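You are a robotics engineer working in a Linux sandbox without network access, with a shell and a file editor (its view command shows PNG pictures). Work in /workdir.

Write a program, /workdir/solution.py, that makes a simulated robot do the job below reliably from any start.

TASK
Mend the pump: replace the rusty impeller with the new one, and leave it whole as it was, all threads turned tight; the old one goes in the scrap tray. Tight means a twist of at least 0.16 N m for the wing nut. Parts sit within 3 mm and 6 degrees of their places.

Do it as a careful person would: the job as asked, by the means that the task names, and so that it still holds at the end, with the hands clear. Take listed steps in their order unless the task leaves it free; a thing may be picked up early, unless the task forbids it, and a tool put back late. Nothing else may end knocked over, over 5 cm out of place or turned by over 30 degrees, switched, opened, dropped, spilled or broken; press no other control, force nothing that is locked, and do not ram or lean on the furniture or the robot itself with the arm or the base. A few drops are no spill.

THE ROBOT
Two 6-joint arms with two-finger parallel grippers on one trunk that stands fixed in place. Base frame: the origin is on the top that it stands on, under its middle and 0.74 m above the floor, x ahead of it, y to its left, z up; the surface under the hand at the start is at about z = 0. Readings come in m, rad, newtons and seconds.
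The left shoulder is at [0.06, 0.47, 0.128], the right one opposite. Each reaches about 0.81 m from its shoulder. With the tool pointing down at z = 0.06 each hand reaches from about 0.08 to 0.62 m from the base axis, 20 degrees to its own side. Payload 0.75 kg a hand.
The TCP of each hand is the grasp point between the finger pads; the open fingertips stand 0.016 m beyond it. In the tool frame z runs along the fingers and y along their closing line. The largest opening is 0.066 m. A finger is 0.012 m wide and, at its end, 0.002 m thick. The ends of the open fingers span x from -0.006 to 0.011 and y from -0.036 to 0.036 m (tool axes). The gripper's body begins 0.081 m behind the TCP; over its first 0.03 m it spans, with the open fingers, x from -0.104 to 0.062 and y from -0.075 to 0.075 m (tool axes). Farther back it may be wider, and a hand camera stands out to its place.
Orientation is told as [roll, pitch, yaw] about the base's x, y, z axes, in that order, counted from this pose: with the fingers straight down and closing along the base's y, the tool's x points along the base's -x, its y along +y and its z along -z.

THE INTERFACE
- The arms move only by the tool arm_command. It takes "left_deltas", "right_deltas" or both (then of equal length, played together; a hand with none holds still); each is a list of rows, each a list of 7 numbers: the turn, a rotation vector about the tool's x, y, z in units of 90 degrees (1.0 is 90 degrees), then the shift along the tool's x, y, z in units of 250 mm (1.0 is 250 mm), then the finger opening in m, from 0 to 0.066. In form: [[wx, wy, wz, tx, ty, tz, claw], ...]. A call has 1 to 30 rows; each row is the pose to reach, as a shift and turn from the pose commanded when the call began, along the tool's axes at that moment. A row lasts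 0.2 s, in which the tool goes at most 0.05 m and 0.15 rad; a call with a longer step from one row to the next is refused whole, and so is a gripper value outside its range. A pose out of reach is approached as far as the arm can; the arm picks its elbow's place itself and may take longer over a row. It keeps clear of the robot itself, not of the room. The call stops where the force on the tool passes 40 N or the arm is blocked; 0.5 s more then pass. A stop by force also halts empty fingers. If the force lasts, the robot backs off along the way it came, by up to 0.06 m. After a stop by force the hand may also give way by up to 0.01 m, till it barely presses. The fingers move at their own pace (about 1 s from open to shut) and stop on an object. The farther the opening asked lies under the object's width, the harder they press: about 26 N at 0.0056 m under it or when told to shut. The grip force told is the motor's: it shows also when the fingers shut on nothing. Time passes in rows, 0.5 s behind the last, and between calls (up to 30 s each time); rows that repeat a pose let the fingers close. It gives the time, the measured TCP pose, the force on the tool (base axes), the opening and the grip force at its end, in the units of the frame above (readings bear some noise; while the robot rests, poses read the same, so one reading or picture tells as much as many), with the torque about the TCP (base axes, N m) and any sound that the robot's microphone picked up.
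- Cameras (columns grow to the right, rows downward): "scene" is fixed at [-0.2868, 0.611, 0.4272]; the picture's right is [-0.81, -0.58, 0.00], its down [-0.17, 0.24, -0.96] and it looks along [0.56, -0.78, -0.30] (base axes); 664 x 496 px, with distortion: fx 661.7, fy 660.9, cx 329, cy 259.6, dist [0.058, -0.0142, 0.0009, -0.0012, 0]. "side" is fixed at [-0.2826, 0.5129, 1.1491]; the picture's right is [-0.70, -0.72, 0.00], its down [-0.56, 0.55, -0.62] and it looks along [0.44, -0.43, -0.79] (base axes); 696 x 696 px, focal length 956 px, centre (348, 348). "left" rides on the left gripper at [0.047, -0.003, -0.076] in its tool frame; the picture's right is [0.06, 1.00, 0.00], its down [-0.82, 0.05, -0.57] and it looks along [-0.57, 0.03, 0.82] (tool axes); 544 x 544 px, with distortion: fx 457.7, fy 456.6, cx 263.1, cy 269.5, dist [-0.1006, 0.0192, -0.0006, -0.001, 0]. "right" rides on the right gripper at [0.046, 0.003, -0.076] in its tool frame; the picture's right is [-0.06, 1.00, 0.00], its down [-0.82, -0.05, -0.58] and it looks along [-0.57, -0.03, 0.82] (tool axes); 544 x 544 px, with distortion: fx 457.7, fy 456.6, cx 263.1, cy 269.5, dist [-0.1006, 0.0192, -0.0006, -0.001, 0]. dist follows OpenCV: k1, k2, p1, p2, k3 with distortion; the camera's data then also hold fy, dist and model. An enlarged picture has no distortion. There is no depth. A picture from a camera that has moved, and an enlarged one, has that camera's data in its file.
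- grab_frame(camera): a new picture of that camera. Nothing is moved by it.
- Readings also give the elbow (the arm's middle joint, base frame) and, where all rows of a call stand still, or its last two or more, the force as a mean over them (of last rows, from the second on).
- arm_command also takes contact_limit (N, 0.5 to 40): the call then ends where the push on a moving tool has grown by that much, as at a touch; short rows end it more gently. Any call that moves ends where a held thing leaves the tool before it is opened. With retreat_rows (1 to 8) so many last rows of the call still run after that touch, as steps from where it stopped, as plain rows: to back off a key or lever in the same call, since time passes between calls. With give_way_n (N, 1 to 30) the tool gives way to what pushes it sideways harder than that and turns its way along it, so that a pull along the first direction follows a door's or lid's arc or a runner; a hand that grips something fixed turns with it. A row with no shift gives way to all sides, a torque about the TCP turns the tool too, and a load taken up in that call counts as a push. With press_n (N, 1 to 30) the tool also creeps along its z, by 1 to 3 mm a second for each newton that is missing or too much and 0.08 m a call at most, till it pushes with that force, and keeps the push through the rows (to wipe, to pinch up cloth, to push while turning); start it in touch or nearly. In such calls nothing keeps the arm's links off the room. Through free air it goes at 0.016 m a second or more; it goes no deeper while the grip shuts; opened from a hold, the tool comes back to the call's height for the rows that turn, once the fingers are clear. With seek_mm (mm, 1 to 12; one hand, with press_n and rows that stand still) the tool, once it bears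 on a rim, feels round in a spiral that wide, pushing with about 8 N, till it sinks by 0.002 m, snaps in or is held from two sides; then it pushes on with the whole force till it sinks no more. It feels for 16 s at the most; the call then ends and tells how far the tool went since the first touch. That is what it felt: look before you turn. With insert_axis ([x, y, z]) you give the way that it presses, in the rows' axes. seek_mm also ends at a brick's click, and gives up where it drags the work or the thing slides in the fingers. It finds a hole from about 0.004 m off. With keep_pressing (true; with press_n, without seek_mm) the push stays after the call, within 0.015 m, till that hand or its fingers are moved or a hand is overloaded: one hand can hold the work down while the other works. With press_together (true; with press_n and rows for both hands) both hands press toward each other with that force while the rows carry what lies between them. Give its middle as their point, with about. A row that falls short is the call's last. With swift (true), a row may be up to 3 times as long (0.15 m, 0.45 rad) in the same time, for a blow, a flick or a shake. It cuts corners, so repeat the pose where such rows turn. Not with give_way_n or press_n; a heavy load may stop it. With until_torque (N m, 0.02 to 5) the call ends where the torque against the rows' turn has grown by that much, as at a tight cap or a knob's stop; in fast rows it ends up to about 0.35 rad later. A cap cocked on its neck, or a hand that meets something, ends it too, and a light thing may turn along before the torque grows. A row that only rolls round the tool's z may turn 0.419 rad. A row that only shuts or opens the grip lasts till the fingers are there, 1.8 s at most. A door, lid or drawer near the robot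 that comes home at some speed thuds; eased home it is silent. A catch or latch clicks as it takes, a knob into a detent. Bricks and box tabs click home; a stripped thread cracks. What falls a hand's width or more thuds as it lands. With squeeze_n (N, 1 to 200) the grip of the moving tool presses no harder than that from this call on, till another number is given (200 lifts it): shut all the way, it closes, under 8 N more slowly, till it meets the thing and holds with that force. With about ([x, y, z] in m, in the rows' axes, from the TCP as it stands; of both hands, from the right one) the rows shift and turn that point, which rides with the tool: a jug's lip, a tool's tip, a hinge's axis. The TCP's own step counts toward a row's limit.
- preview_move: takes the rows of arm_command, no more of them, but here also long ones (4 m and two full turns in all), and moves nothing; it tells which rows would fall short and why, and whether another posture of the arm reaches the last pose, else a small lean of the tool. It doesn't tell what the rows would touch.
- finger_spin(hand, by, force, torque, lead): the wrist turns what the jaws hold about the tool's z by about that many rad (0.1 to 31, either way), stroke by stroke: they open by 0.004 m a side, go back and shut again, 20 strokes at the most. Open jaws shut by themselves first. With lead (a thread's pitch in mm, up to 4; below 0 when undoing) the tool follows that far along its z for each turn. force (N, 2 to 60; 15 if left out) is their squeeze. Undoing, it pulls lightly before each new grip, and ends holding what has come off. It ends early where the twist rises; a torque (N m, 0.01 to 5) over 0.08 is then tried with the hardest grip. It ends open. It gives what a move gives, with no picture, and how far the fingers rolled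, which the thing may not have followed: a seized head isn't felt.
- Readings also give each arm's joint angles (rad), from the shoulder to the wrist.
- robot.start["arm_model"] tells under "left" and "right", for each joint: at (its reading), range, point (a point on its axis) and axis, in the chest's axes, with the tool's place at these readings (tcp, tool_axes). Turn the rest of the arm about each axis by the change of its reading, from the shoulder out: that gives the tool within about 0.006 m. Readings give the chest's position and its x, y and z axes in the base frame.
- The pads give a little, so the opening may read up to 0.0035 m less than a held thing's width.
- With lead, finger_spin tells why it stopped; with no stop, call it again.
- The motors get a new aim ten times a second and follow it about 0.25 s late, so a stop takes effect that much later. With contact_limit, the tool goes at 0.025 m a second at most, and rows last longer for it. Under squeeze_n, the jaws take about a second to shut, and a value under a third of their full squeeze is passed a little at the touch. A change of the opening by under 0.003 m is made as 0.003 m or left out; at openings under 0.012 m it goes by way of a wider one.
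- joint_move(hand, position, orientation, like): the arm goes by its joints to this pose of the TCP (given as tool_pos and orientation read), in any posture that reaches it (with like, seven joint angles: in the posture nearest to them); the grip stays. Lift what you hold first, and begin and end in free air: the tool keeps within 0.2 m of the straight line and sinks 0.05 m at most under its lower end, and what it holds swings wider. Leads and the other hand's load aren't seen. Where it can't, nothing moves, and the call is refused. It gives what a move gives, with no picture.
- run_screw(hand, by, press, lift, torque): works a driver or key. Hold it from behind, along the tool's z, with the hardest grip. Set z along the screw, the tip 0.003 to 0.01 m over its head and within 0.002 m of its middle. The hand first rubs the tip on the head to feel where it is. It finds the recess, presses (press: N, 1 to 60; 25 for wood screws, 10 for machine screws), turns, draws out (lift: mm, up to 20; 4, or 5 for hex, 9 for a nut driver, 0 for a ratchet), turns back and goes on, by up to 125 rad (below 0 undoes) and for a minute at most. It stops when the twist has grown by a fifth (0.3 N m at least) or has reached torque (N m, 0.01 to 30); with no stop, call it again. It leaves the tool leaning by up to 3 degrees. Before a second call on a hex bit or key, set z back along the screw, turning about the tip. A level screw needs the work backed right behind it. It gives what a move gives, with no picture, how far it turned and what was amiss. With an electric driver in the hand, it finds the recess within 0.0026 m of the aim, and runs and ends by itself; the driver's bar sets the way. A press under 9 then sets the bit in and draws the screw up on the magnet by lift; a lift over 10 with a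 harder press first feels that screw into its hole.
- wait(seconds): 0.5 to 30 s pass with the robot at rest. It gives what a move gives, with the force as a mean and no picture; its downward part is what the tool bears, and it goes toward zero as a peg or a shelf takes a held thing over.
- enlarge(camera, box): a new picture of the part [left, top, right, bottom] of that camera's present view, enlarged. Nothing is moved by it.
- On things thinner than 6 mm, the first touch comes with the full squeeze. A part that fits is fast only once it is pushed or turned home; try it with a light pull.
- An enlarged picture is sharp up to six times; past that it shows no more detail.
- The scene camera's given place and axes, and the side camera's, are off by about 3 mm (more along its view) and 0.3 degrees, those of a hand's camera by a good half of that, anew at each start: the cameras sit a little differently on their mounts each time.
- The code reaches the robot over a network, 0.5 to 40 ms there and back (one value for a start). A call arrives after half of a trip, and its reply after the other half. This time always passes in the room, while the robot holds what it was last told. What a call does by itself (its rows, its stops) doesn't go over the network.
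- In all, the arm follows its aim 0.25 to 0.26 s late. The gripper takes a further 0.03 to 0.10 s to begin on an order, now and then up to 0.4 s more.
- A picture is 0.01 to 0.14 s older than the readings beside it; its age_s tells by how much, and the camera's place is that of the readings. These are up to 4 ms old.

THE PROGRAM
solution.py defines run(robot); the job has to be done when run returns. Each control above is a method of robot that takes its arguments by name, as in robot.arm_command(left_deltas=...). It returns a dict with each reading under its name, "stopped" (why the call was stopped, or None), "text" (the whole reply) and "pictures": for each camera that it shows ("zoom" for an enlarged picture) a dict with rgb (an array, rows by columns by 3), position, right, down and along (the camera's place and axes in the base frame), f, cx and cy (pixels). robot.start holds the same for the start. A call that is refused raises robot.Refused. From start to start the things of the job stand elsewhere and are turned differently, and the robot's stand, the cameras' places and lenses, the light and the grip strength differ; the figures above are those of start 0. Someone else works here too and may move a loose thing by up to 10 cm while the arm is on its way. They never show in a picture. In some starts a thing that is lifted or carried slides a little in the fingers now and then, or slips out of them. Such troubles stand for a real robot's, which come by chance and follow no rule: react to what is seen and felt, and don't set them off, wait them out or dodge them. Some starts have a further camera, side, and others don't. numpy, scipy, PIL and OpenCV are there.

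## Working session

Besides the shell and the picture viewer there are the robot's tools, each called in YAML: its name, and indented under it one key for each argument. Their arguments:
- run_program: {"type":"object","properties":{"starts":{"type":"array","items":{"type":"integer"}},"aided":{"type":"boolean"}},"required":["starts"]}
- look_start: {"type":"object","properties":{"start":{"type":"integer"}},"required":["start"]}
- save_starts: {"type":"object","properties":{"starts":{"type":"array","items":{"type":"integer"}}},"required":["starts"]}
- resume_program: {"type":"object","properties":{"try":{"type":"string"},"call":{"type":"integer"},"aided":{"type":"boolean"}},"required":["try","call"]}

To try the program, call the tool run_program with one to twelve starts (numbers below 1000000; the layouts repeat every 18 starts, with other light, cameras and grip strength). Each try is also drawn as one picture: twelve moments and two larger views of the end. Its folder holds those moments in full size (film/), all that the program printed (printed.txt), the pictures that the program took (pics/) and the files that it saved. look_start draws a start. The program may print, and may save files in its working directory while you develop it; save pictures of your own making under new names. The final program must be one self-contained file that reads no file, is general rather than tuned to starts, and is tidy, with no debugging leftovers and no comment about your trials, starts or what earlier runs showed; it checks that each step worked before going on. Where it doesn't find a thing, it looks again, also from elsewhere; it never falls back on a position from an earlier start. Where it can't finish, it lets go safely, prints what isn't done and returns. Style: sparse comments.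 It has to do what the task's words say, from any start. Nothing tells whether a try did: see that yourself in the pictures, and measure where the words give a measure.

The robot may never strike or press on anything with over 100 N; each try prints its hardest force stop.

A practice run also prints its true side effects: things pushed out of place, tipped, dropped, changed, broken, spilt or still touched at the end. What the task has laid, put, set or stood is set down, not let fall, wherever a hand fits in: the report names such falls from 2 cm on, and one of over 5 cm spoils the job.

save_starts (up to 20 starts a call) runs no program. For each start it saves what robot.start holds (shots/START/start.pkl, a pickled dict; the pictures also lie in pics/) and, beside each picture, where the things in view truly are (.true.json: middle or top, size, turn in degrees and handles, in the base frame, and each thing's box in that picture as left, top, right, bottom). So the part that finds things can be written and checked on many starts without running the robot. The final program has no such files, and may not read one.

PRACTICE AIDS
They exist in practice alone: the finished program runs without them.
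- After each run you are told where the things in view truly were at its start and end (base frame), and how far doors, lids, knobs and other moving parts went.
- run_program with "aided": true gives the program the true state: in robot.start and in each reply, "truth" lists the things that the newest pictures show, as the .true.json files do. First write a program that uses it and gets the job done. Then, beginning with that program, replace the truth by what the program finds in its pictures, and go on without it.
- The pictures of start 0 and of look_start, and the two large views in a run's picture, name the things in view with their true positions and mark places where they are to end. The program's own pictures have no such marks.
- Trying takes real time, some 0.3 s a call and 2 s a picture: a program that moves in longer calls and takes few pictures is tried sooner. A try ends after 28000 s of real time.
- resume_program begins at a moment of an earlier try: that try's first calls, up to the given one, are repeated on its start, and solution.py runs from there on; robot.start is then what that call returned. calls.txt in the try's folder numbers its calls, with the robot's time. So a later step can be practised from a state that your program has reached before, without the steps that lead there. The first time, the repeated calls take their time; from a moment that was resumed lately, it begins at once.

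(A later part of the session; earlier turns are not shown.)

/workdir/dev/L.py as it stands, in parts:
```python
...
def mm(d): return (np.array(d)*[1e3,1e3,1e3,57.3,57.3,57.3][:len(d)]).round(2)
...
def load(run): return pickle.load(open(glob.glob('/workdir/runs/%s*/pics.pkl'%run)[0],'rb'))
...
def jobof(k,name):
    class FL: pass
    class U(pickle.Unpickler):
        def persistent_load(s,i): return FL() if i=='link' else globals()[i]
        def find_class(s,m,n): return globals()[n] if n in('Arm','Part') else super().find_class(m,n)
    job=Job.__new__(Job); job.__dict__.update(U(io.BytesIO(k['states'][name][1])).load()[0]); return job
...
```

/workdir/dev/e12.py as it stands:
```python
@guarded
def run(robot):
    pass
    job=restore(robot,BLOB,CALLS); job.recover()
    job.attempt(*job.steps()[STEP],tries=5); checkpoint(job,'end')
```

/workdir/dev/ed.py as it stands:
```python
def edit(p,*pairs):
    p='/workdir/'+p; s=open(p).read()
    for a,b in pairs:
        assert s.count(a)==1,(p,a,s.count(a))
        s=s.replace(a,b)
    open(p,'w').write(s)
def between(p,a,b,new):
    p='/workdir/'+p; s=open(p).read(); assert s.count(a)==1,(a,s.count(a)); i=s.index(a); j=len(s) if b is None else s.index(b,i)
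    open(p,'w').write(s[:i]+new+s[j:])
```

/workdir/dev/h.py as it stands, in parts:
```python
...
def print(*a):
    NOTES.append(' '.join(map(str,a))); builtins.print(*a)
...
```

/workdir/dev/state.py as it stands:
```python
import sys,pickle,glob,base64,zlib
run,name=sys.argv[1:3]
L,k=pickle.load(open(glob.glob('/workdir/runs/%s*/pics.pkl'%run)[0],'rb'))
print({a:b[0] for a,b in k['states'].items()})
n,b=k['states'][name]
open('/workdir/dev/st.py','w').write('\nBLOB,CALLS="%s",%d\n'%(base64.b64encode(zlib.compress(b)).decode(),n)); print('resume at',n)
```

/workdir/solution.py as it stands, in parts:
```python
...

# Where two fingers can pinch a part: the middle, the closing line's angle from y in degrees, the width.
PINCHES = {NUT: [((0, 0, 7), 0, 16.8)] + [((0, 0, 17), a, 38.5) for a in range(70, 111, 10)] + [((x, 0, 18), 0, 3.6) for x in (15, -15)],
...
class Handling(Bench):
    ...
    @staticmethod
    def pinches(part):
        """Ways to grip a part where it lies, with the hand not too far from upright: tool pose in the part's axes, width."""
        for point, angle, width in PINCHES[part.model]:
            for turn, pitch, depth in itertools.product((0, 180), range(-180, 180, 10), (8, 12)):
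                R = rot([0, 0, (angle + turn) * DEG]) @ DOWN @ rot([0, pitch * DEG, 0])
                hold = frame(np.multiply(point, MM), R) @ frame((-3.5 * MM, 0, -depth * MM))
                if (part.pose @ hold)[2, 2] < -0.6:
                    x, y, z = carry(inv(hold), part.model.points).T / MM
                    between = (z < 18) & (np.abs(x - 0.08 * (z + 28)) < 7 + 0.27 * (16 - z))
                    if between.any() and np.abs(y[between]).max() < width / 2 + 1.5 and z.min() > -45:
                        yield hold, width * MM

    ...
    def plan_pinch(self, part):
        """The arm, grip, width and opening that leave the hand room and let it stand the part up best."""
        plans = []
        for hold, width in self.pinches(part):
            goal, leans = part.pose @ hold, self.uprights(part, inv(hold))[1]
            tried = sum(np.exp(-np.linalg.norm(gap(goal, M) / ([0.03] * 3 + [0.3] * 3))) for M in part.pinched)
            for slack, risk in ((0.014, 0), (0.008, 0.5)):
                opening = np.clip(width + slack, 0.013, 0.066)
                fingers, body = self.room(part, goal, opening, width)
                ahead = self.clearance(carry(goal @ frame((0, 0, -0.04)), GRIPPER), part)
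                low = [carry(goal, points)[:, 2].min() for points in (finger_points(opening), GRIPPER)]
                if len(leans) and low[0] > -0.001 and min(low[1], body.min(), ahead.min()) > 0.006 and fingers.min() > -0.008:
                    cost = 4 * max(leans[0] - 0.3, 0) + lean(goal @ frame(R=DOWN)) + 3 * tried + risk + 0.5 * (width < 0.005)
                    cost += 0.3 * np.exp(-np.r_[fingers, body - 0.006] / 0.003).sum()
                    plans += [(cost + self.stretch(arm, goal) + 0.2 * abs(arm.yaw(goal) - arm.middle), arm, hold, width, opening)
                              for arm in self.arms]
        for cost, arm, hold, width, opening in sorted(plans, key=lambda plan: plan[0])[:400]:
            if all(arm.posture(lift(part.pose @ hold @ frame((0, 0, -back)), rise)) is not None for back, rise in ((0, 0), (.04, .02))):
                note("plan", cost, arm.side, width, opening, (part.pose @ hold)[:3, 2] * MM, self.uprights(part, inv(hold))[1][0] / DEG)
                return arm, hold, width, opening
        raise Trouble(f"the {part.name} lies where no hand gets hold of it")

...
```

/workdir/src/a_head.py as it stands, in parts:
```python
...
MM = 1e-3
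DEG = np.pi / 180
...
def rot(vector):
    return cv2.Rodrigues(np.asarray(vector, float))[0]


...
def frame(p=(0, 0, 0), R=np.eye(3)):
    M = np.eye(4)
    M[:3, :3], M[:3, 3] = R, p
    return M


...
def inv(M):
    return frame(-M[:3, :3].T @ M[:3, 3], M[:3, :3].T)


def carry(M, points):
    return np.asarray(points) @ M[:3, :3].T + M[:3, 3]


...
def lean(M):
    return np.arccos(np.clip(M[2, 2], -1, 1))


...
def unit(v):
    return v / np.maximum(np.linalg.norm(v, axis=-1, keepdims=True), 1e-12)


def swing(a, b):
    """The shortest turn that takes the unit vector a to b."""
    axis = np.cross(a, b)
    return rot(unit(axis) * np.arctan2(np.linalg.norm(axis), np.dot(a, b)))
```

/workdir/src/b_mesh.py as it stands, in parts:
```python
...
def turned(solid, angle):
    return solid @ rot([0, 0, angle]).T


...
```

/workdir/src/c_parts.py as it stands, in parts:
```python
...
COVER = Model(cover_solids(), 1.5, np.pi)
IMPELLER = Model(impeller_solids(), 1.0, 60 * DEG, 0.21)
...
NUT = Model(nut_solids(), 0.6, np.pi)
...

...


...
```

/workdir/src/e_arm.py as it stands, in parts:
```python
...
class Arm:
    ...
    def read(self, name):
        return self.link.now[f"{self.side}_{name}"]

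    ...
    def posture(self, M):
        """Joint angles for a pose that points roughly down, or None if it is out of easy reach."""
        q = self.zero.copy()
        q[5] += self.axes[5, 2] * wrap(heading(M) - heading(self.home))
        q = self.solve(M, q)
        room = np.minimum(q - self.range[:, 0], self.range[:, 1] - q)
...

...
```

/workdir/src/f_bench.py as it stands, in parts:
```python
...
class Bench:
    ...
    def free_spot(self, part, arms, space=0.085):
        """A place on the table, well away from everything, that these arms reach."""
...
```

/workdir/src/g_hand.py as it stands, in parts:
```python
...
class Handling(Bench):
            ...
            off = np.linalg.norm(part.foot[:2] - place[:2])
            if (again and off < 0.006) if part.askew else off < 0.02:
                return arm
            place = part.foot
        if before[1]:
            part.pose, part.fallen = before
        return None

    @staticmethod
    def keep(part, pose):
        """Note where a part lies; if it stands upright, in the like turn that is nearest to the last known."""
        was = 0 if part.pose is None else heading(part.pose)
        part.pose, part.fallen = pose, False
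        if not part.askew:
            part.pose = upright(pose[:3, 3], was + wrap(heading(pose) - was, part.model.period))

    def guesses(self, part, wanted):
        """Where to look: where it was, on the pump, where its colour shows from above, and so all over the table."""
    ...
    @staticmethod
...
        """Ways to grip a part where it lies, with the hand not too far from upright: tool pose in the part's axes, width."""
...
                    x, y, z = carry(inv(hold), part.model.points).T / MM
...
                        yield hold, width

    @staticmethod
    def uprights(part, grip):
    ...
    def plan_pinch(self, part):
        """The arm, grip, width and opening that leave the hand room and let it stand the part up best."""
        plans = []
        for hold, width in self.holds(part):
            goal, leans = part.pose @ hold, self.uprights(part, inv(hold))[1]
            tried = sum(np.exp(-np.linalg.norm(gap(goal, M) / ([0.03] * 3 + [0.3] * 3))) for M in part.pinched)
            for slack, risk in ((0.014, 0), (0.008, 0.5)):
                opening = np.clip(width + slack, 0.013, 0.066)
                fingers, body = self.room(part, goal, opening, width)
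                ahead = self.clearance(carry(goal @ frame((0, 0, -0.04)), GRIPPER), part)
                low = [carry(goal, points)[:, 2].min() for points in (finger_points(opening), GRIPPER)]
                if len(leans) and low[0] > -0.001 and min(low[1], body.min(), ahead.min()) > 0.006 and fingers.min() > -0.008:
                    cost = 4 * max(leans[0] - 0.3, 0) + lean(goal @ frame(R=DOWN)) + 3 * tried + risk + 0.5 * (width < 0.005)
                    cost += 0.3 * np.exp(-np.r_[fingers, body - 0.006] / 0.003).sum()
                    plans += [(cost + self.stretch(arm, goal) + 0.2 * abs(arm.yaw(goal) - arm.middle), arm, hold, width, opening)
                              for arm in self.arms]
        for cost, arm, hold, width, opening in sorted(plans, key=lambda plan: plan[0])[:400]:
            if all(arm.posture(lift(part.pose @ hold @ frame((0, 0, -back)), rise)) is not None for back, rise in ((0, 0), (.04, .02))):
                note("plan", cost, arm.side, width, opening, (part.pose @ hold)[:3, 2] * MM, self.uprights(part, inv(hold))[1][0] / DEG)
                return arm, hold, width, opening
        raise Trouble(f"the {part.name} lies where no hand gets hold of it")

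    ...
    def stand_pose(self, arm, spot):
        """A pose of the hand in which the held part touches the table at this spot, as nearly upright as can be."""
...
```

```bash
cd /workdir && python3 - <<'EOF'
exec(open('/workdir/dev/ed.py').read())
between('src/c_parts.py','# Where two fingers',None,'''

def pinches(point, line, width, angles):
    """Where two fingers can take a part, at these turns about its axis: the middle, the closing line and the width."""
    return [(turned(np.multiply(point, MM), a * DEG), turned(np.array(line), a * DEG), width * MM) for a in angles]


X, Y, Z = np.eye(3)
OFF_EARS = (-60, -30, 0, 30, 60, 120, 150, 180, 210, 240)
PINCHES = {NUT: pinches((0, 0, 7), Y, 16.8, [0]) + pinches((0, 0, 17), X, 38.5, range(-20, 21, 10))
           + pinches((15, 0, 18), Y, 3.6, (0, 180)),
           IMPELLER: pinches((0, 0, 21), Y, 18, range(0, 180, 15)) + pinches((0, 0, 3), Y, 55.6, range(0, 180, 15)),
           COVER: pinches((0, 0, 22), Y, 31, range(0, 180, 15)) + pinches((0, 57, 6.5), X, 22.4, (0, 180))
           + pinches((38, 0, 6.5), Z, 7, OFF_EARS) + pinches((26, 0, 4), X, 36.5, OFF_EARS)}
''')
edit('src/c_parts.py',('20.0)\n\n\n\ndef','20.0)\n\n\ndef'))
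between('src/g_hand.py','        for point, angle, width in PINCHES','    @staticmethod\n    def uprights','''        for point, line, width in PINCHES[part.model]:
            for flip, pitch, depth in itertools.product((0, np.pi), np.arange(36) * 10 * DEG, (8, 12)):
                hold = frame(point, swing(unit(Y + 1e-6), line) @ rot(pitch * Y) @ rot(flip * Z)) @ frame((-3.5 * MM, 0, -depth * MM))
                if (part.pose @ hold)[2, 2] < -0.55:
                    x, y, z = carry(inv(hold), part.model.points).T / MM
                    out = np.abs(y) - width / MM / 2
                    swept = (z < 18) & (np.abs(x - 0.08 * (z + 28)) < 11 - 0.27 * z) & (out > 1.5) & (out < 16 - 0.47 * z)
                    if not swept.any() and z.min() > -45:
                        yield hold, width

''')
edit('src/g_hand.py',('    def pinches(part):','    def holds(part):'),('in self.pinches(part)','in self.holds(part)'))
EOF
cat > dev/t16.py <<'EOF'
exec(open('/workdir/dev/L.py').read())
def note(*a): print(*[mm(x) if isinstance(x,np.ndarray) else x for x in a])
L,k=load('040_start2'); job=jobof(k,'end'); p=job.cover
import collections
t=time.time(); print(collections.Counter(round(w*1e3,1) for h,w in job.holds(p)))
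arm,hold,width,opening=job.plan_pinch(p); print(time.time()-t)
arm.held,p.arm,p.grip=p,arm,inv(hold); spot=job.free_spot(p,[arm],.15); M=job.stand_pose(arm,spot); print(spot,M[:3,3],M[:3,2],lean(M@p.grip)/DEG,arm.posture(M),time.time()-t)
EOF
python3 dev/t16.py
```

```text
Counter({36.5: 57, 22.4: 56, 7.0: 31})
plan 2.317592107864606 right 0.007 0.021 [ 0.77  0.1  -0.63] 29.9999427043274
1.1007654666900635
[ 0.45  -0.464  0.   ] [ 0.473 -0.504  0.05 ] [-0.366  0.785 -0.5  ] 29.9999427043274 [-0.364  0.825  1.223  0.66   1.935 -0.943] 1.1479015350341797
```

```bash
cd /workdir && ls && wc -l src/*.py && cat final.sh mk.sh dev/rs.sh
```

```text
__pycache__
dev
final.sh
mk.sh
pics
runs
shots
solution.py
src
src_034
src_037
start0
v
   87 src/a_head.py
   61 src/b_mesh.py
   88 src/c_parts.py
  247 src/d_vision.py
  231 src/e_arm.py
  259 src/f_bench.py
  333 src/g_hand.py
  368 src/h_job.py
   12 src/i_run.py
 1686 total
#!/bin/bash
cd /workdir; cat src/[a-i]_*.py | grep -v '^\s*note(' > solution.py; python3 -m py_compile solution.py; wc -l solution.py; grep -n 'note' solution.py
#!/bin/bash
cd /workdir; cat src/[a-h]_*.py "$@" > solution.py; python3 -m py_compile solution.py
#!/bin/bash
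cd /workdir; python3 dev/state.py $1 $2 | tail -1; echo "STEP=$3" >> dev/st.py; ./mk.sh dev/h.py dev/st.py dev/e12.py
```

```bash
cd /workdir && cat src/a_head.py src/e_arm.py
```

```text
"""Replace a pump's impeller.

Every part has a small mesh model whose edges are fitted to the pictures. The same fits calibrate
the arms, whose readings are some millimetres and degrees off, and show how a part sits in the fingers.
"""
import itertools

import cv2
import numpy as np
from scipy.spatial.transform import Rotation

MM = 1e-3
DEG = np.pi / 180
DOWN = np.diag([-1.0, 1.0, -1.0])


class Trouble(Exception):
    """A step went wrong."""


# ---------------------------------------------------------------- poses

def rot(vector):
    return cv2.Rodrigues(np.asarray(vector, float))[0]


def rotvec(R):
    return Rotation.from_matrix(R[:3, :3]).as_rotvec()


def frame(p=(0, 0, 0), R=np.eye(3)):
    M = np.eye(4)
    M[:3, :3], M[:3, 3] = R, p
    return M


def upright(p, yaw=0.0):
    return frame(p, rot([0, 0, yaw]))


def pointing_down(p, yaw=0.0):
    return frame(p, rot([0, 0, yaw]) @ DOWN)


def inv(M):
    return frame(-M[:3, :3].T @ M[:3, 3], M[:3, :3].T)


def carry(M, points):
    return np.asarray(points) @ M[:3, :3].T + M[:3, 3]


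def nudge(M, d):
    """M shifted by d[:3] and turned by d[3:] about its own origin, in the parent's axes."""
    return frame(M[:3, 3] + d[:3], rot(d[3:]) @ M[:3, :3])


def lift(M, height):
    return nudge(M, np.array([0, 0, height, 0, 0, 0]))


def gap(A, B):
    """The nudge that takes B to A."""
    return np.r_[A[:3, 3] - B[:3, 3], rotvec(A[:3, :3] @ B[:3, :3].T)]


def heading(M):
    """Turn about the vertical, of an upright part or of a hand that points down."""
    return np.arctan2(-M[0, 1], M[1, 1])


def lean(M):
    return np.arccos(np.clip(M[2, 2], -1, 1))


def wrap(angle, period=2 * np.pi):
    return (angle + period / 2) % period - period / 2


def unit(v):
    return v / np.maximum(np.linalg.norm(v, axis=-1, keepdims=True), 1e-12)


def swing(a, b):
    """The shortest turn that takes the unit vector a to b."""
    axis = np.cross(a, b)
    return rot(unit(axis) * np.arctan2(np.linalg.norm(axis), np.dot(a, b)))
# ---------------------------------------------------------------- arms

class Link:
    """The robot, and its newest readings."""

    def __init__(self, robot):
        self.robot, self.start, self.now = robot, robot.start, robot.start

    def do(self, control, **arguments):
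        self.now = getattr(self.robot, control)(**arguments)
        return self.now

    def picture(self, camera):
        return self.robot.grab_frame(camera=camera)["pictures"][camera]


class Arm:
    """One arm, moved in true poses: joint errors are learnt from pictures, sag and friction are fed forward."""

    JOINTS = [0, 1, 3, 4, 5, 6]
    FRICTION = np.array([5.0, 11.0, 7.5, 2.3, 2.5, 6.0]) * 1e-3
    STIFFNESS = np.array([43, 230, 200, 10, 37, 26])
    STILL = np.array([0.9, 1.5, 2.0, 2.0, 2.0, 4.0]) * 1e-3
    # Spreads of the errors: joint zeros, joint flex under the weight, the arm's base, the camera's mount.
    SPREAD = np.array([.012, .015, .015, .035, .035, .05] + [1e-6, .02, .03, .05, .05, 1e-6]
                      + [.008, .008, .002, .002, .002, .02] + [.0004] * 3 + [.003] * 3)

    def __init__(self, link, side):
        self.link, self.side, self.sign = link, side, 1 if side == "left" else -1
        self.middle = -self.sign * np.pi / 4
        model = link.start["arm_model"][side]
        chest = [0, 0, link.start["chest position"][2]]
        self.zero = np.array(model["at"])[self.JOINTS]
        self.range = np.array(model["range"])[self.JOINTS]
        self.points = np.array(model["point"])[self.JOINTS] + chest
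        self.axes = unit(np.array(model["axis"])[self.JOINTS])
        self.home = frame(np.add(model["tcp"], chest), Rotation.from_matrix(np.transpose(model["tool_axes"])).as_matrix())
        self.mount = inv(self.reading) @ View(link.start["pictures"][side]).pose
        self.errors, self.anchor, self.sightings = np.zeros(24), np.zeros(3), []
        self.command, self.opening, self.held, self.stopped = self.reading, self.read("width"), None, None

    def read(self, name):
        return self.link.now[f"{self.side}_{name}"]

    @property
    def reading(self):
        return frame(self.read("tool_pos"), Rotation.from_euler("xyz", self.read("orientation")).as_matrix() @ DOWN)

    @property
    def joints(self):
        return self.solve(self.reading, np.array(self.read("joint angles"))[self.JOINTS], self.nominal)

    @property
    def pose(self):
        return self.actual(self.joints)[0]

    def yaw(self, M=None):
        """Heading of the hand, counted within the range of this wrist."""
        return self.middle + wrap(heading(self.pose if M is None else M) - self.middle)

    def nominal(self, q):
        """Tool pose and Jacobian of the arm as drawn."""
        M, axes, points = np.eye(4), [], []
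        for axis, point, angle in zip(self.axes, self.points, q - self.zero):
            axes.append(M[:3, :3] @ axis)
            points.append(carry(M, point))
            R = rot(axis * angle)
            M = M @ frame(point - R @ point, R)
        M = M @ self.home
        return M, np.vstack([np.cross(axes, M[:3, 3] - points).T, np.transpose(axes)])

    def actual(self, q):
        M, J = self.nominal(q + self.errors[:6] + self.errors[6:12] * self.nominal(q)[1][2])
        return nudge(frame(self.anchor), self.errors[12:18]) @ frame(-self.anchor) @ M, J

    def solve(self, M, q, model=None):
        for _ in range(40):
            pose, J = (model or self.actual)(q)
            miss = gap(M, pose)
            if np.abs(miss).max() < 1e-5:
                break
            step = np.linalg.solve(J.T @ J + 1e-6 * np.eye(6), J.T @ miss)
            q = q + step * min(1, 0.4 / np.abs(step).max())
        return q

    def posture(self, M):
        """Joint angles for a pose that points roughly down, or None if it is out of easy reach."""
        q = self.zero.copy()
        q[5] += self.axes[5, 2] * wrap(heading(M) - heading(self.home))
        q = self.solve(M, q)
        room = np.minimum(q - self.range[:, 0], self.range[:, 1] - q)
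        return q if np.abs(gap(M, self.actual(q)[0])).max() < 1e-4 and room.min() > 0.08 and min(room[2], q[4]) > 0.3 else None

    def sag(self, q):
        return np.array([0, -6.6 - 57.5 * self.nominal(q)[1][2, 1], 13, 0, -1, 0]) * 1e-3

    def send(self, poses, **options):
        """Command these nominal poses, one a row."""
        path = [self.command]
        for M in poses:
            start, step = path[-1], gap(M, path[-1])
            roll = np.linalg.norm((inv(start) @ M)[:3, 2:] - [[0, 0], [0, 0], [1, 0]]) < 1e-9
            n = int(max(np.linalg.norm(step[:3]) / 0.048, np.linalg.norm(step[3:]) / (0.41 if roll else 0.145))) + 1
            path += [nudge(start, step * k / n) for k in range(1, n)] + [M]
        for i in range(1, len(path), 30):
            steps = [inv(self.command) @ M for M in path[i:i + 30]]
            rows = [[*(rotvec(D) / (np.pi / 2)).tolist(), *(D[:3, 3] / 0.25).tolist(), float(self.opening)] for D in steps]
            self.link.do("arm_command", **{self.side + "_deltas": rows}, **options)
            self.command = path[i:i + 30][-1]
            self.stopped = self.link.now["stopped"]
            if self.stopped:
                self.jump(self.pose)
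            if self.held and self.opening == 0 and self.read("width") < 1.2 * MM:
                self.lose()
            if self.stopped:
                return False
        return True

    def lose(self):
        part, self.held = self.held, None
        part.arm = None
        if not part.seated:
            part.pose, part.fallen, part.dropped, part.awry = self.pose @ part.grip, True, True, False
        raise Trouble(f"the {part.name} slipped out of the fingers")

    def jump(self, M):
        """A move by the joints, through free air. It also tells the program again what the arm is aiming at."""
        q = self.solve(M, self.joints)
        self.command = self.nominal(q - self.sag(q))[0]
        self.link.do("joint_move", hand=self.side, position=self.command[:3, 3].tolist(),
                     orientation=Rotation.from_matrix(self.command[:3, :3] @ DOWN).as_euler("xyz").tolist(),
                     like=np.insert(q, 2, 0).tolist())

    def move(self, *targets, step=0.03, **options):
        """Straight lines through these poses."""
        q, start, rows = self.joints, self.pose, []
        for M in targets:
            span = gap(M, start)
            n = int(max(np.linalg.norm(span[:3]) / step, np.linalg.norm(span[3:]) / 0.12)) + 1
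            for k in range(1, n + 1):
                goal = self.solve(nudge(start, span * k / n), q)
                way = np.sign(goal - q) * (np.abs(goal - q) > self.STILL / n)
                q = goal
                rows.append(self.nominal(q + way * self.FRICTION - self.sag(q))[0])
            start = M
        return self.send(rows, **options)

    def settle(self, M, within=0.6 * MM, height=1.5 * MM, tries=12):
        """Creep up on a pose against the joints' friction."""
        goal = self.solve(M, self.joints)
        extra, last = np.zeros(6), np.zeros(6)
        for _ in range(tries):
            miss = gap(M, self.pose)
            if np.linalg.norm(miss[:2]) < within and abs(miss[2]) < height and np.abs(miss[3:]).max() < 0.015:
                return True
            q = self.joints
            way = np.sign(goal - q) * (np.abs(goal - q) > self.STILL)
            extra = np.where(way == last, np.clip(extra + 0.7 * (goal - q), -0.012, 0.012), 0) * np.abs(way)
            last = way
            self.send([self.nominal(np.where(way != 0, goal + way * self.FRICTION + extra, q) - self.sag(q))[0]])
        return False

    def level(self, M):
        """The pose M, at the hand's present height."""
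        return lift(M, self.pose[2, 3] - M[2, 3])

    def exert(self, M, force, twist=0.0, rows=2):
        """For a moment, stand at M with this force and this twist about the vertical; gives how the hand moved."""
        before, q = self.pose, self.solve(M, self.joints)
        give = self.nominal(q)[1].T @ [*force, 0, 0, twist] / self.STIFFNESS
        self.send([self.nominal(q - self.sag(q) + give)[0]] * rows)
        return gap(self.pose, before)

    def bear(self, force=0.0, twist=0.0, over=None, rows=2):
        """Pull up, push down or twist, where the hand stands or in line with the pose over."""
        return self.exert(self.pose if over is None else self.level(over), (0, 0, force), twist, rows)

    def sink(self, over):
        """Go down in line with this pose till the hand rests on something; gives its height."""
        push, limit = 5.0, 17.5
        for _ in range(30):
            if self.bear(-push, over=over)[2] < -0.5 * MM:
                limit = min(limit, push + 5)
            elif push < limit:
                push += 2.5
            else:
                break
        return self.pose[2, 3]

    def roll(self, angle, step=0.4, **options):
        n = int(abs(angle) / step) + 1
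        return self.send([self.command @ upright((0, 0, 0), angle * k / n) for k in range(1, n + 1)], **options)

    def grip(self, opening, **options):
        self.opening = opening
        self.send([self.command], **options)
        return self.read("width")

    def look(self):
        view = View(self.link.picture(self.side), self.pose @ nudge(np.eye(4), self.errors[18:]) @ self.mount)
        view.joints = self.joints
        view.blockers = [(finger_model(self.read("width")), self.pose)]
        if self.held:
            view.blockers.append((self.held.model, self.pose @ self.held.grip))
        return view

    def find_fingers(self):
        """Correct the camera's mount by where the fingers show."""
        view = self.look()
        (fingers, pose), view.blockers = view.blockers[0], []
        fit = Fit(view, fingers, pose, pose, [0.002] * 3 + [1e-4] * 3, (12, 9, 6, 4, 3, 2, 1.5, 1.5))
        if fit.score > 0.3:
            self.mount = inv(fit.pose) @ view.pose

    def learn(self, view, fit, truth):
        """Take in one more sighting of the pump, whose pose is truth, and estimate the arm's errors anew."""
        noise = 6 * np.linalg.inv(fit.information + np.eye(6)) + np.diag([0.25 * MM] * 3 + [0.1 * DEG] * 3) ** 2
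        self.sightings.append((view.joints, self.mount @ inv(view.pose) @ fit.pose, np.linalg.inv(noise)))
        self.anchor = truth[:3, 3]
        for _ in range(4):
            H, b = np.diag(self.SPREAD ** -2.0), -self.errors * self.SPREAD ** -2.0
            for q, seen, weight in self.sightings:
                tool, J = self.actual(q)
                pump = tool @ nudge(np.eye(4), self.errors[18:]) @ seen
                lever = np.eye(6)
                lever[:3, 3:] = np.cross(np.eye(3), pump[:3, 3] - tool[:3, 3]).T
                A = np.hstack([lever @ J, lever @ J * J[2], np.eye(6), lever @ np.kron(np.eye(2), tool[:3, :3])])
                miss = gap(truth, pump)
                weight = weight / (1 + (miss @ weight @ miss / 30 if len(self.sightings) > 3 and _ else 0))
                H, b = H + A.T @ weight @ A, b + A.T @ weight @ miss
            self.errors = self.errors + np.linalg.solve(H, b)
```

```bash
cd /workdir && cat src/f_bench.py
```

```text
# ---------------------------------------------------------------- the bench

def board(across, heights):
    """Points on the leaning leaflet; the origin is the middle of its foot."""
    return np.array([(0.57 * z, y, z) for y in across for z in heights])


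def finger_points(opening):
    """Points on the outside of the fingers, in the tool's axes."""
    layers = ((0, .009, .002, .016), (-.007, .011, .01, 0), (-.017, .017, .023, -.028))
    return np.array([(x, side * (opening / 2 + y), z) for side in (1, -1) for *across, y, z in layers for x in across])


GRIPPER = np.array([(x, y, -.068) for x in (-.03, .03) for y in np.linspace(-.075, .075, 7)]
                   + [(x, y, z) for x, z in ((.065, -.066), (-.06, -.088), (-.09, -.088), (-.12, -.088)) for y in (-.035, 0, .035)]
                   + [(x, y, z) for x in (-.035, .035) for y in (-.035, .035) for z in (-.14, -.21)])


def hand_points(opening):
    return np.vstack([finger_points(opening), GRIPPER])


class Part:
    """A loose thing: how it looks, how it is gripped, and where it was last seen."""

    def __init__(self, name, model, colour, height, width=0.0, opening=0.036):
        self.name, self.model, self.colour = name, model, colour
        self.height, self.width, self.opening = height, width, opening
        self.seat = self.pose = self.arm = self.grip = None
        self.seated = self.fallen = self.dropped = self.awry = False
        self.pinched = []
        self.turns = self.thread = 0.0
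        spans = np.linalg.norm(model.points[:, :2], axis=1)
        self.radius, self.top = spans.max(), model.points[:, 2].max()
        self.body = model.points[np.linspace(0, len(spans) - 1, 50).astype(int)] * [0.8, 0.8, 1]
        self.around = lathe([(1.2 * self.radius + 0.012, self.top / 2)], n=20)[0]

    @property
    def askew(self):
        """Whether it lies otherwise than upright on the table."""
        return lean(self.pose) > 4 * DEG or self.pose[2, 3] > 0.012

    @property
    def foot(self):
        """The point under its middle, level with its lowest one."""
        return np.r_[carry(self.pose, self.model.middle)[:2], carry(self.pose, self.model.vertices)[:, 2].min()]

    def bounds(self):
        """Upright cylinders round the part: x, y, radius, top."""
        if self.model is TRAY:
            rim = carry(self.pose, TRAY.points[TRAY.points[:, 2] > 0.026][::2])
            return [(*self.pose[:2, 3], 0.045, 0.004)] + [(x, y, 0.002, z) for x, y, z in rim]
        points = carry(self.pose, self.model.vertices)
        middle = self.foot[:2]
        radius = np.linalg.norm(points[:, :2] - middle, axis=1).max()
        plate = [(*middle, 0.045, 0.102)] * (self.seated and self.model is COVER)
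        return [(*middle, min(radius, 0.02) if self.seated else radius, points[:, 2].max())] + plate


class Bench:
    """What stands where, and moves that keep clear of it."""

    def __init__(self, robot):
        self.link = Link(robot)
        self.arms = [Arm(self.link, side) for side in ("left", "right")]
        self.parts, self.shunned = [], []
        self.pump = self.leaflet = self.working = None

    def fixed_views(self):
        return [View(self.link.picture(name)) for name in ("scene", "side") if name in self.link.start["pictures"]]

    def open_table(self):
        """Places that are neither under the leaflet nor behind it."""
        if self.leaflet is None:
            return TABLE
        x, y, _ = carry(inv(self.leaflet), TABLE).T
        return TABLE[(x < -0.01) | (np.abs(y) > 0.22 + 0.5 * x)]

    def standing(self, but=None):
        """The parts whose places are known."""
        return [p for p in self.parts if p is not but and p.pose is not None and p.arm is None and not p.fallen]

    def obstacles(self, but=None):
        """Upright cylinders: x, y, radius, top."""
        rows = [(0, 0, .06, .12), (0, 0, .03, 1), (.06, .47, .11, .13), (.06, -.47, .11, .13)]
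        if self.pump is not None:
            shape = np.array([(0, 0, .045, .094), (0, STUD, .012, .114), (0, -STUD, .012, .114), (-.04, 0, .026, .05)]
                             + [(x, -.022, .013, .097) for x in (.05, .07, .088)]
                             + [(x, y, .035, .009) for x in (-.028, .028) for y in (-.034, .034)])
            rows += np.c_[carry(self.pump, shape[:, :3] * [1, 1, 0])[:, :2], shape[:, 2:]].tolist()
        if self.leaflet is not None:
            rows += [(x, y, .025, z) for x, y, z in carry(self.leaflet, board(np.linspace(-.21, .21, 13), np.arange(.04, .28, .045)))]
        if any(p.fallen for p in self.parts):
            rows.append((*self.pump[:2, 3], .06, .135))
        return np.array(rows + [row for p in self.standing(but) for row in p.bounds()])

    def clearance(self, points, but=None):
        """Distance of each point from the nearest obstacle."""
        things = self.obstacles(but)
        aside = np.linalg.norm(points[..., None, :2] - things[:, :2], axis=-1) - things[:, 2]
        return np.maximum(aside, points[..., None, 2] - things[:, 3]).min(-1)

    def room(self, part, M, opening, width):
        """Clearance of the fingers while they close on a part, and of the gripper's body."""
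        fingers = np.array([finger_points(w) for w in np.linspace(opening, width, 4)])
        return self.clearance(carry(M, fingers), part).min(0), self.clearance(carry(M, GRIPPER), part)

    @staticmethod
    def reaches(arm, point, heights=(0.0, 0.045)):
        return all(arm.posture(pointing_down(point + [0, 0, h], arm.middle)) is not None for h in heights)

    @staticmethod
    def stretch(arm, M):
        return np.linalg.norm(arm.points[0, :2] - M[:2, 3])

    def nearest(self, point):
        return self.arms[int(point[1] < 0)]

    def best_yaw(self, arm, point, opening, but=None, base=0.0, period=15 * DEG):
        """Of the headings base + k * period, one that leaves the hand room and the wrist at ease."""
        yaws = np.array([base + k * period for k in range(-int(7 / period), int(7 / period) + 1)])
        yaws = yaws[np.abs(yaws - arm.middle) < 136 * DEG]
        room = [self.clearance(carry(pointing_down(point, yaw), hand_points(opening)), but) for yaw in yaws]
        return yaws[np.argmin(np.exp(-np.array(room) / 0.008).sum(1) + 0.1 * np.abs(yaws + arm.sign * 0.3))]

    def within_reach(self, arm, M):
        """The pose, drawn toward the shoulder as far as needed."""
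        for _ in range(40):
            if arm.posture(M) is not None:
                break
            M = nudge(M, np.r_[0.01 * unit(arm.points[0, :2] - M[:2, 3]), 0, 0, 0, 0])
        return M

    @staticmethod
    def shape(arm):
        """Outer points of the hand and of what it holds."""
        points = hand_points(arm.read("width"))
        if arm.held:
            part = arm.held
            rings = lathe([(part.radius, 0), (0.5 * part.radius, 0), (0.3 * part.radius, part.top)], n=10)
            points = np.vstack([points, carry(part.grip, rings.reshape(-1, 3))])
        return points

    def travel(self, arm, M):
        """Go to a pose in free air by the lowest way that is clear, with the other arm out of the way."""
        if self.working not in (None, arm):
            self.park(self.working)
        self.working = arm
        shape = self.shape(arm)
        ends = [arm.pose, M]
        yaws = [arm.yaw(end) for end in ends]
        tilts = [gap(end, pointing_down(end[:3, 3], yaw)) for end, yaw in zip(ends, yaws)]
        need = np.clip(min(self.clearance(carry(end, shape)).min() for end in ends) - 0.001, 0.008, 0.018)
        for height in np.arange(0.05 - min((shape @ end[2, :3]).min() for end in ends), 0.21, 0.012):
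            first, last = (self.within_reach(arm, lift(end, max(height - end[2, 3], 0))) for end in ends)
            way = [nudge(pointing_down(first[:3, 3] * (1 - k) + last[:3, 3] * k, np.interp(k, (0, 1), yaws)),
                         tilts[0] * (1 - k) + tilts[1] * k) for k in np.linspace(0, 1, 25)]
            if self.clearance(np.array([carry(W, shape) for W in way])).min() > need:
                break
        if not arm.move(first, way[12], last, M) or np.linalg.norm(gap(M, arm.pose)[:3]) > 0.025:
            raise Trouble(f"the {arm.side} arm was stopped on its way")
        note("arrived", gap(M, arm.pose)) if np.linalg.norm(gap(M, arm.pose)[:3]) > 0.011 else None

    def park(self, arm):
        self.working = None
        self.travel(arm, pointing_down((0.22, 0.38 * arm.sign, 0.2)))
        self.working = None

    def look(self, arm, but=None):
        view = arm.look()
        view.blockers += [(OPEN_PUMP, self.pump), (TRUNK, np.eye(4))]
        view.blockers += [(p.model, p.pose) for p in self.standing(but) if p.model is not TRAY]
        return view

    def watch(self, arm, point, height, yaw, but=None):
        """A picture of a point, from a hand at this height and heading or as near to them as there is room."""
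        if arm.held is None and arm.opening < 0.06:
            arm.grip(0.066)
        stands = itertools.product(np.arange(height, 0.3, 0.01), yaw + np.arange(-6, 7) * 0.5)
        for z, turn in sorted(stands, key=lambda stand: stand[0] + 0.07 * abs(stand[1] - yaw)):
            back = 0.4 * (z - point[2]) * rot([0, 0, turn])[:, 0]
            if abs(turn - arm.middle) < 140 * DEG:
                M = self.within_reach(arm, pointing_down(point * [1, 1, 0] - back + [0, 0, z], turn))
                if self.clearance(carry(M, self.shape(arm))).min() > 0.012:
                    self.travel(arm, M)
                    break
        return self.look(arm, but)

    def free_spot(self, part, arms, space=0.085):
        """A place on the table, well away from everything, that these arms reach."""
        places = self.open_table()[::5]
        room = self.clearance(places, part)
        for spot in self.shunned:
            room = np.minimum(room, np.linalg.norm(places - spot, axis=1) - 0.02)
        room -= part.radius
        away = np.linalg.norm(places - self.pump[:3, 3] * [1, 1, 0], axis=1)
        reach = np.array([np.linalg.norm(places[:, :2] - arm.points[0, :2], axis=1) for arm in arms])
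        worth = np.minimum(room - max(space - part.radius, 0.035), 0) - 0.2 * away - 0.3 * np.maximum(reach.max(0) - 0.48, 0)
        allowed = (room > 0.012) & (reach.max(0) < 0.575) & (reach.min(0) > 0.2) & (places[:, 0] > 0.08)
        if not allowed.any():
            raise Trouble(f"no free place for the {part.name}")
        return places[allowed][np.argmax(worth[allowed])]

    def find_leaflet(self, views):
        across = np.linspace(-.2, .2, 11)
        face, front = board(across, (.008, .02, .06, .14, .24)), np.array([(x, y, 0) for y in across for x in (-.01, -.025)])
        found = [(score, upright(place, yaw)) for yaw in np.arange(-.5, .51, .1)
                 for score, place in likely_places(views, "grey", turned(face, yaw), turned(front, yaw), TABLE[::3], 1, 2)]
        self.leaflet = max(found, key=lambda f: f[0])[1] if found else None

    def find_pump(self, views):
        body = np.vstack(lathe([(.055, .006), (.03, .03), (.03, .05), (.03, .075)], n=10))
        for turn in (0.5, np.pi):
            for view in views:
                for _, place in likely_places([view], "green", body, lathe([(.11, 0)], n=20)[0], count=2):
                    fit = locate(view, CLOSED_PUMP, upright(place + [0, 0, MIDDLE]), (.06, .06, 0), [.1, .1, .003, .005, .005, 1], turn)
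                    if fit.score > 0.27 and fit.share > 0.7:
                        return upright((*fit.pose[:2, 3], MIDDLE), heading(fit.pose))
        return None

    def survey(self):
        """Find the leaflet and the pump; gives the pictures that were used."""
        pictures = self.link.start["pictures"]
        views = [View(pictures[name]) for name in ("side", "scene", "left", "right") if name in pictures]
        self.find_leaflet(views)
        self.pump = self.find_pump(views)
        for arm in self.arms:
            arm.jump(pointing_down((0.22, 0.38 * arm.sign, 0.22)))
        for arm, y in zip(self.arms * 2, (0.1, -0.1, 0.2, -0.2)):
            if self.pump is None:
                self.travel(arm, self.within_reach(arm, pointing_down((0.15, y, 0.25), -2 * y)))
                self.pump = self.find_pump([arm.look()] + self.fixed_views())
        if self.pump is None:
            raise Trouble("the pump was not found")
        return views

    def calibrate(self, arm):
        """Look at the pump from several sides, till the arm's model and the pictures agree."""
        arm.grip(0)
        arm.grip(0.04)
        arm.find_fingers()
        arm.grip(0.066)
        arm.errors, arm.sightings = np.zeros(24), []
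        stations = [(-.03, .05, .22, 0), (-.03, .06, .2, -.9), (0, .03, .18, .6), (-.01, .04, .17, 0), (-.03, .06, .165, -1.4),
                    (-.05, .02, .19, -.4), (0, .07, .17, -1.1), (-.04, 0, .175, .3)]
        for x, y, z, yaw in stations:
            self.travel(arm, self.within_reach(arm, pointing_down(self.pump[:3, 3] + [x, y * arm.sign, z - MIDDLE], yaw * arm.sign)))
            view, rough = arm.look(), len(arm.sightings) < 2
            spread = [.02] * 3 + [.1] * 3
            fit = locate(view, CLOSED_PUMP, self.pump, (.024, .024, .012) if rough else (.006, .006, .004), spread, 0.1 if rough else 0.03)
            fit = Fit(view, CLOSED_PUMP, fit.pose, self.pump, spread, (9, 6, 4, 3, 2, 1.5))
            note("calibrate", arm.side, fit, self.pump)
            if fit.score > 0.27:
                arm.learn(view, fit, self.pump)
                if len(arm.sightings) >= 5 and np.linalg.norm(gap(fit.pose, self.pump)[:3]) < 2 * MM:
                    return
        raise Trouble(f"the {arm.side} hand's camera does not make out the pump")
```

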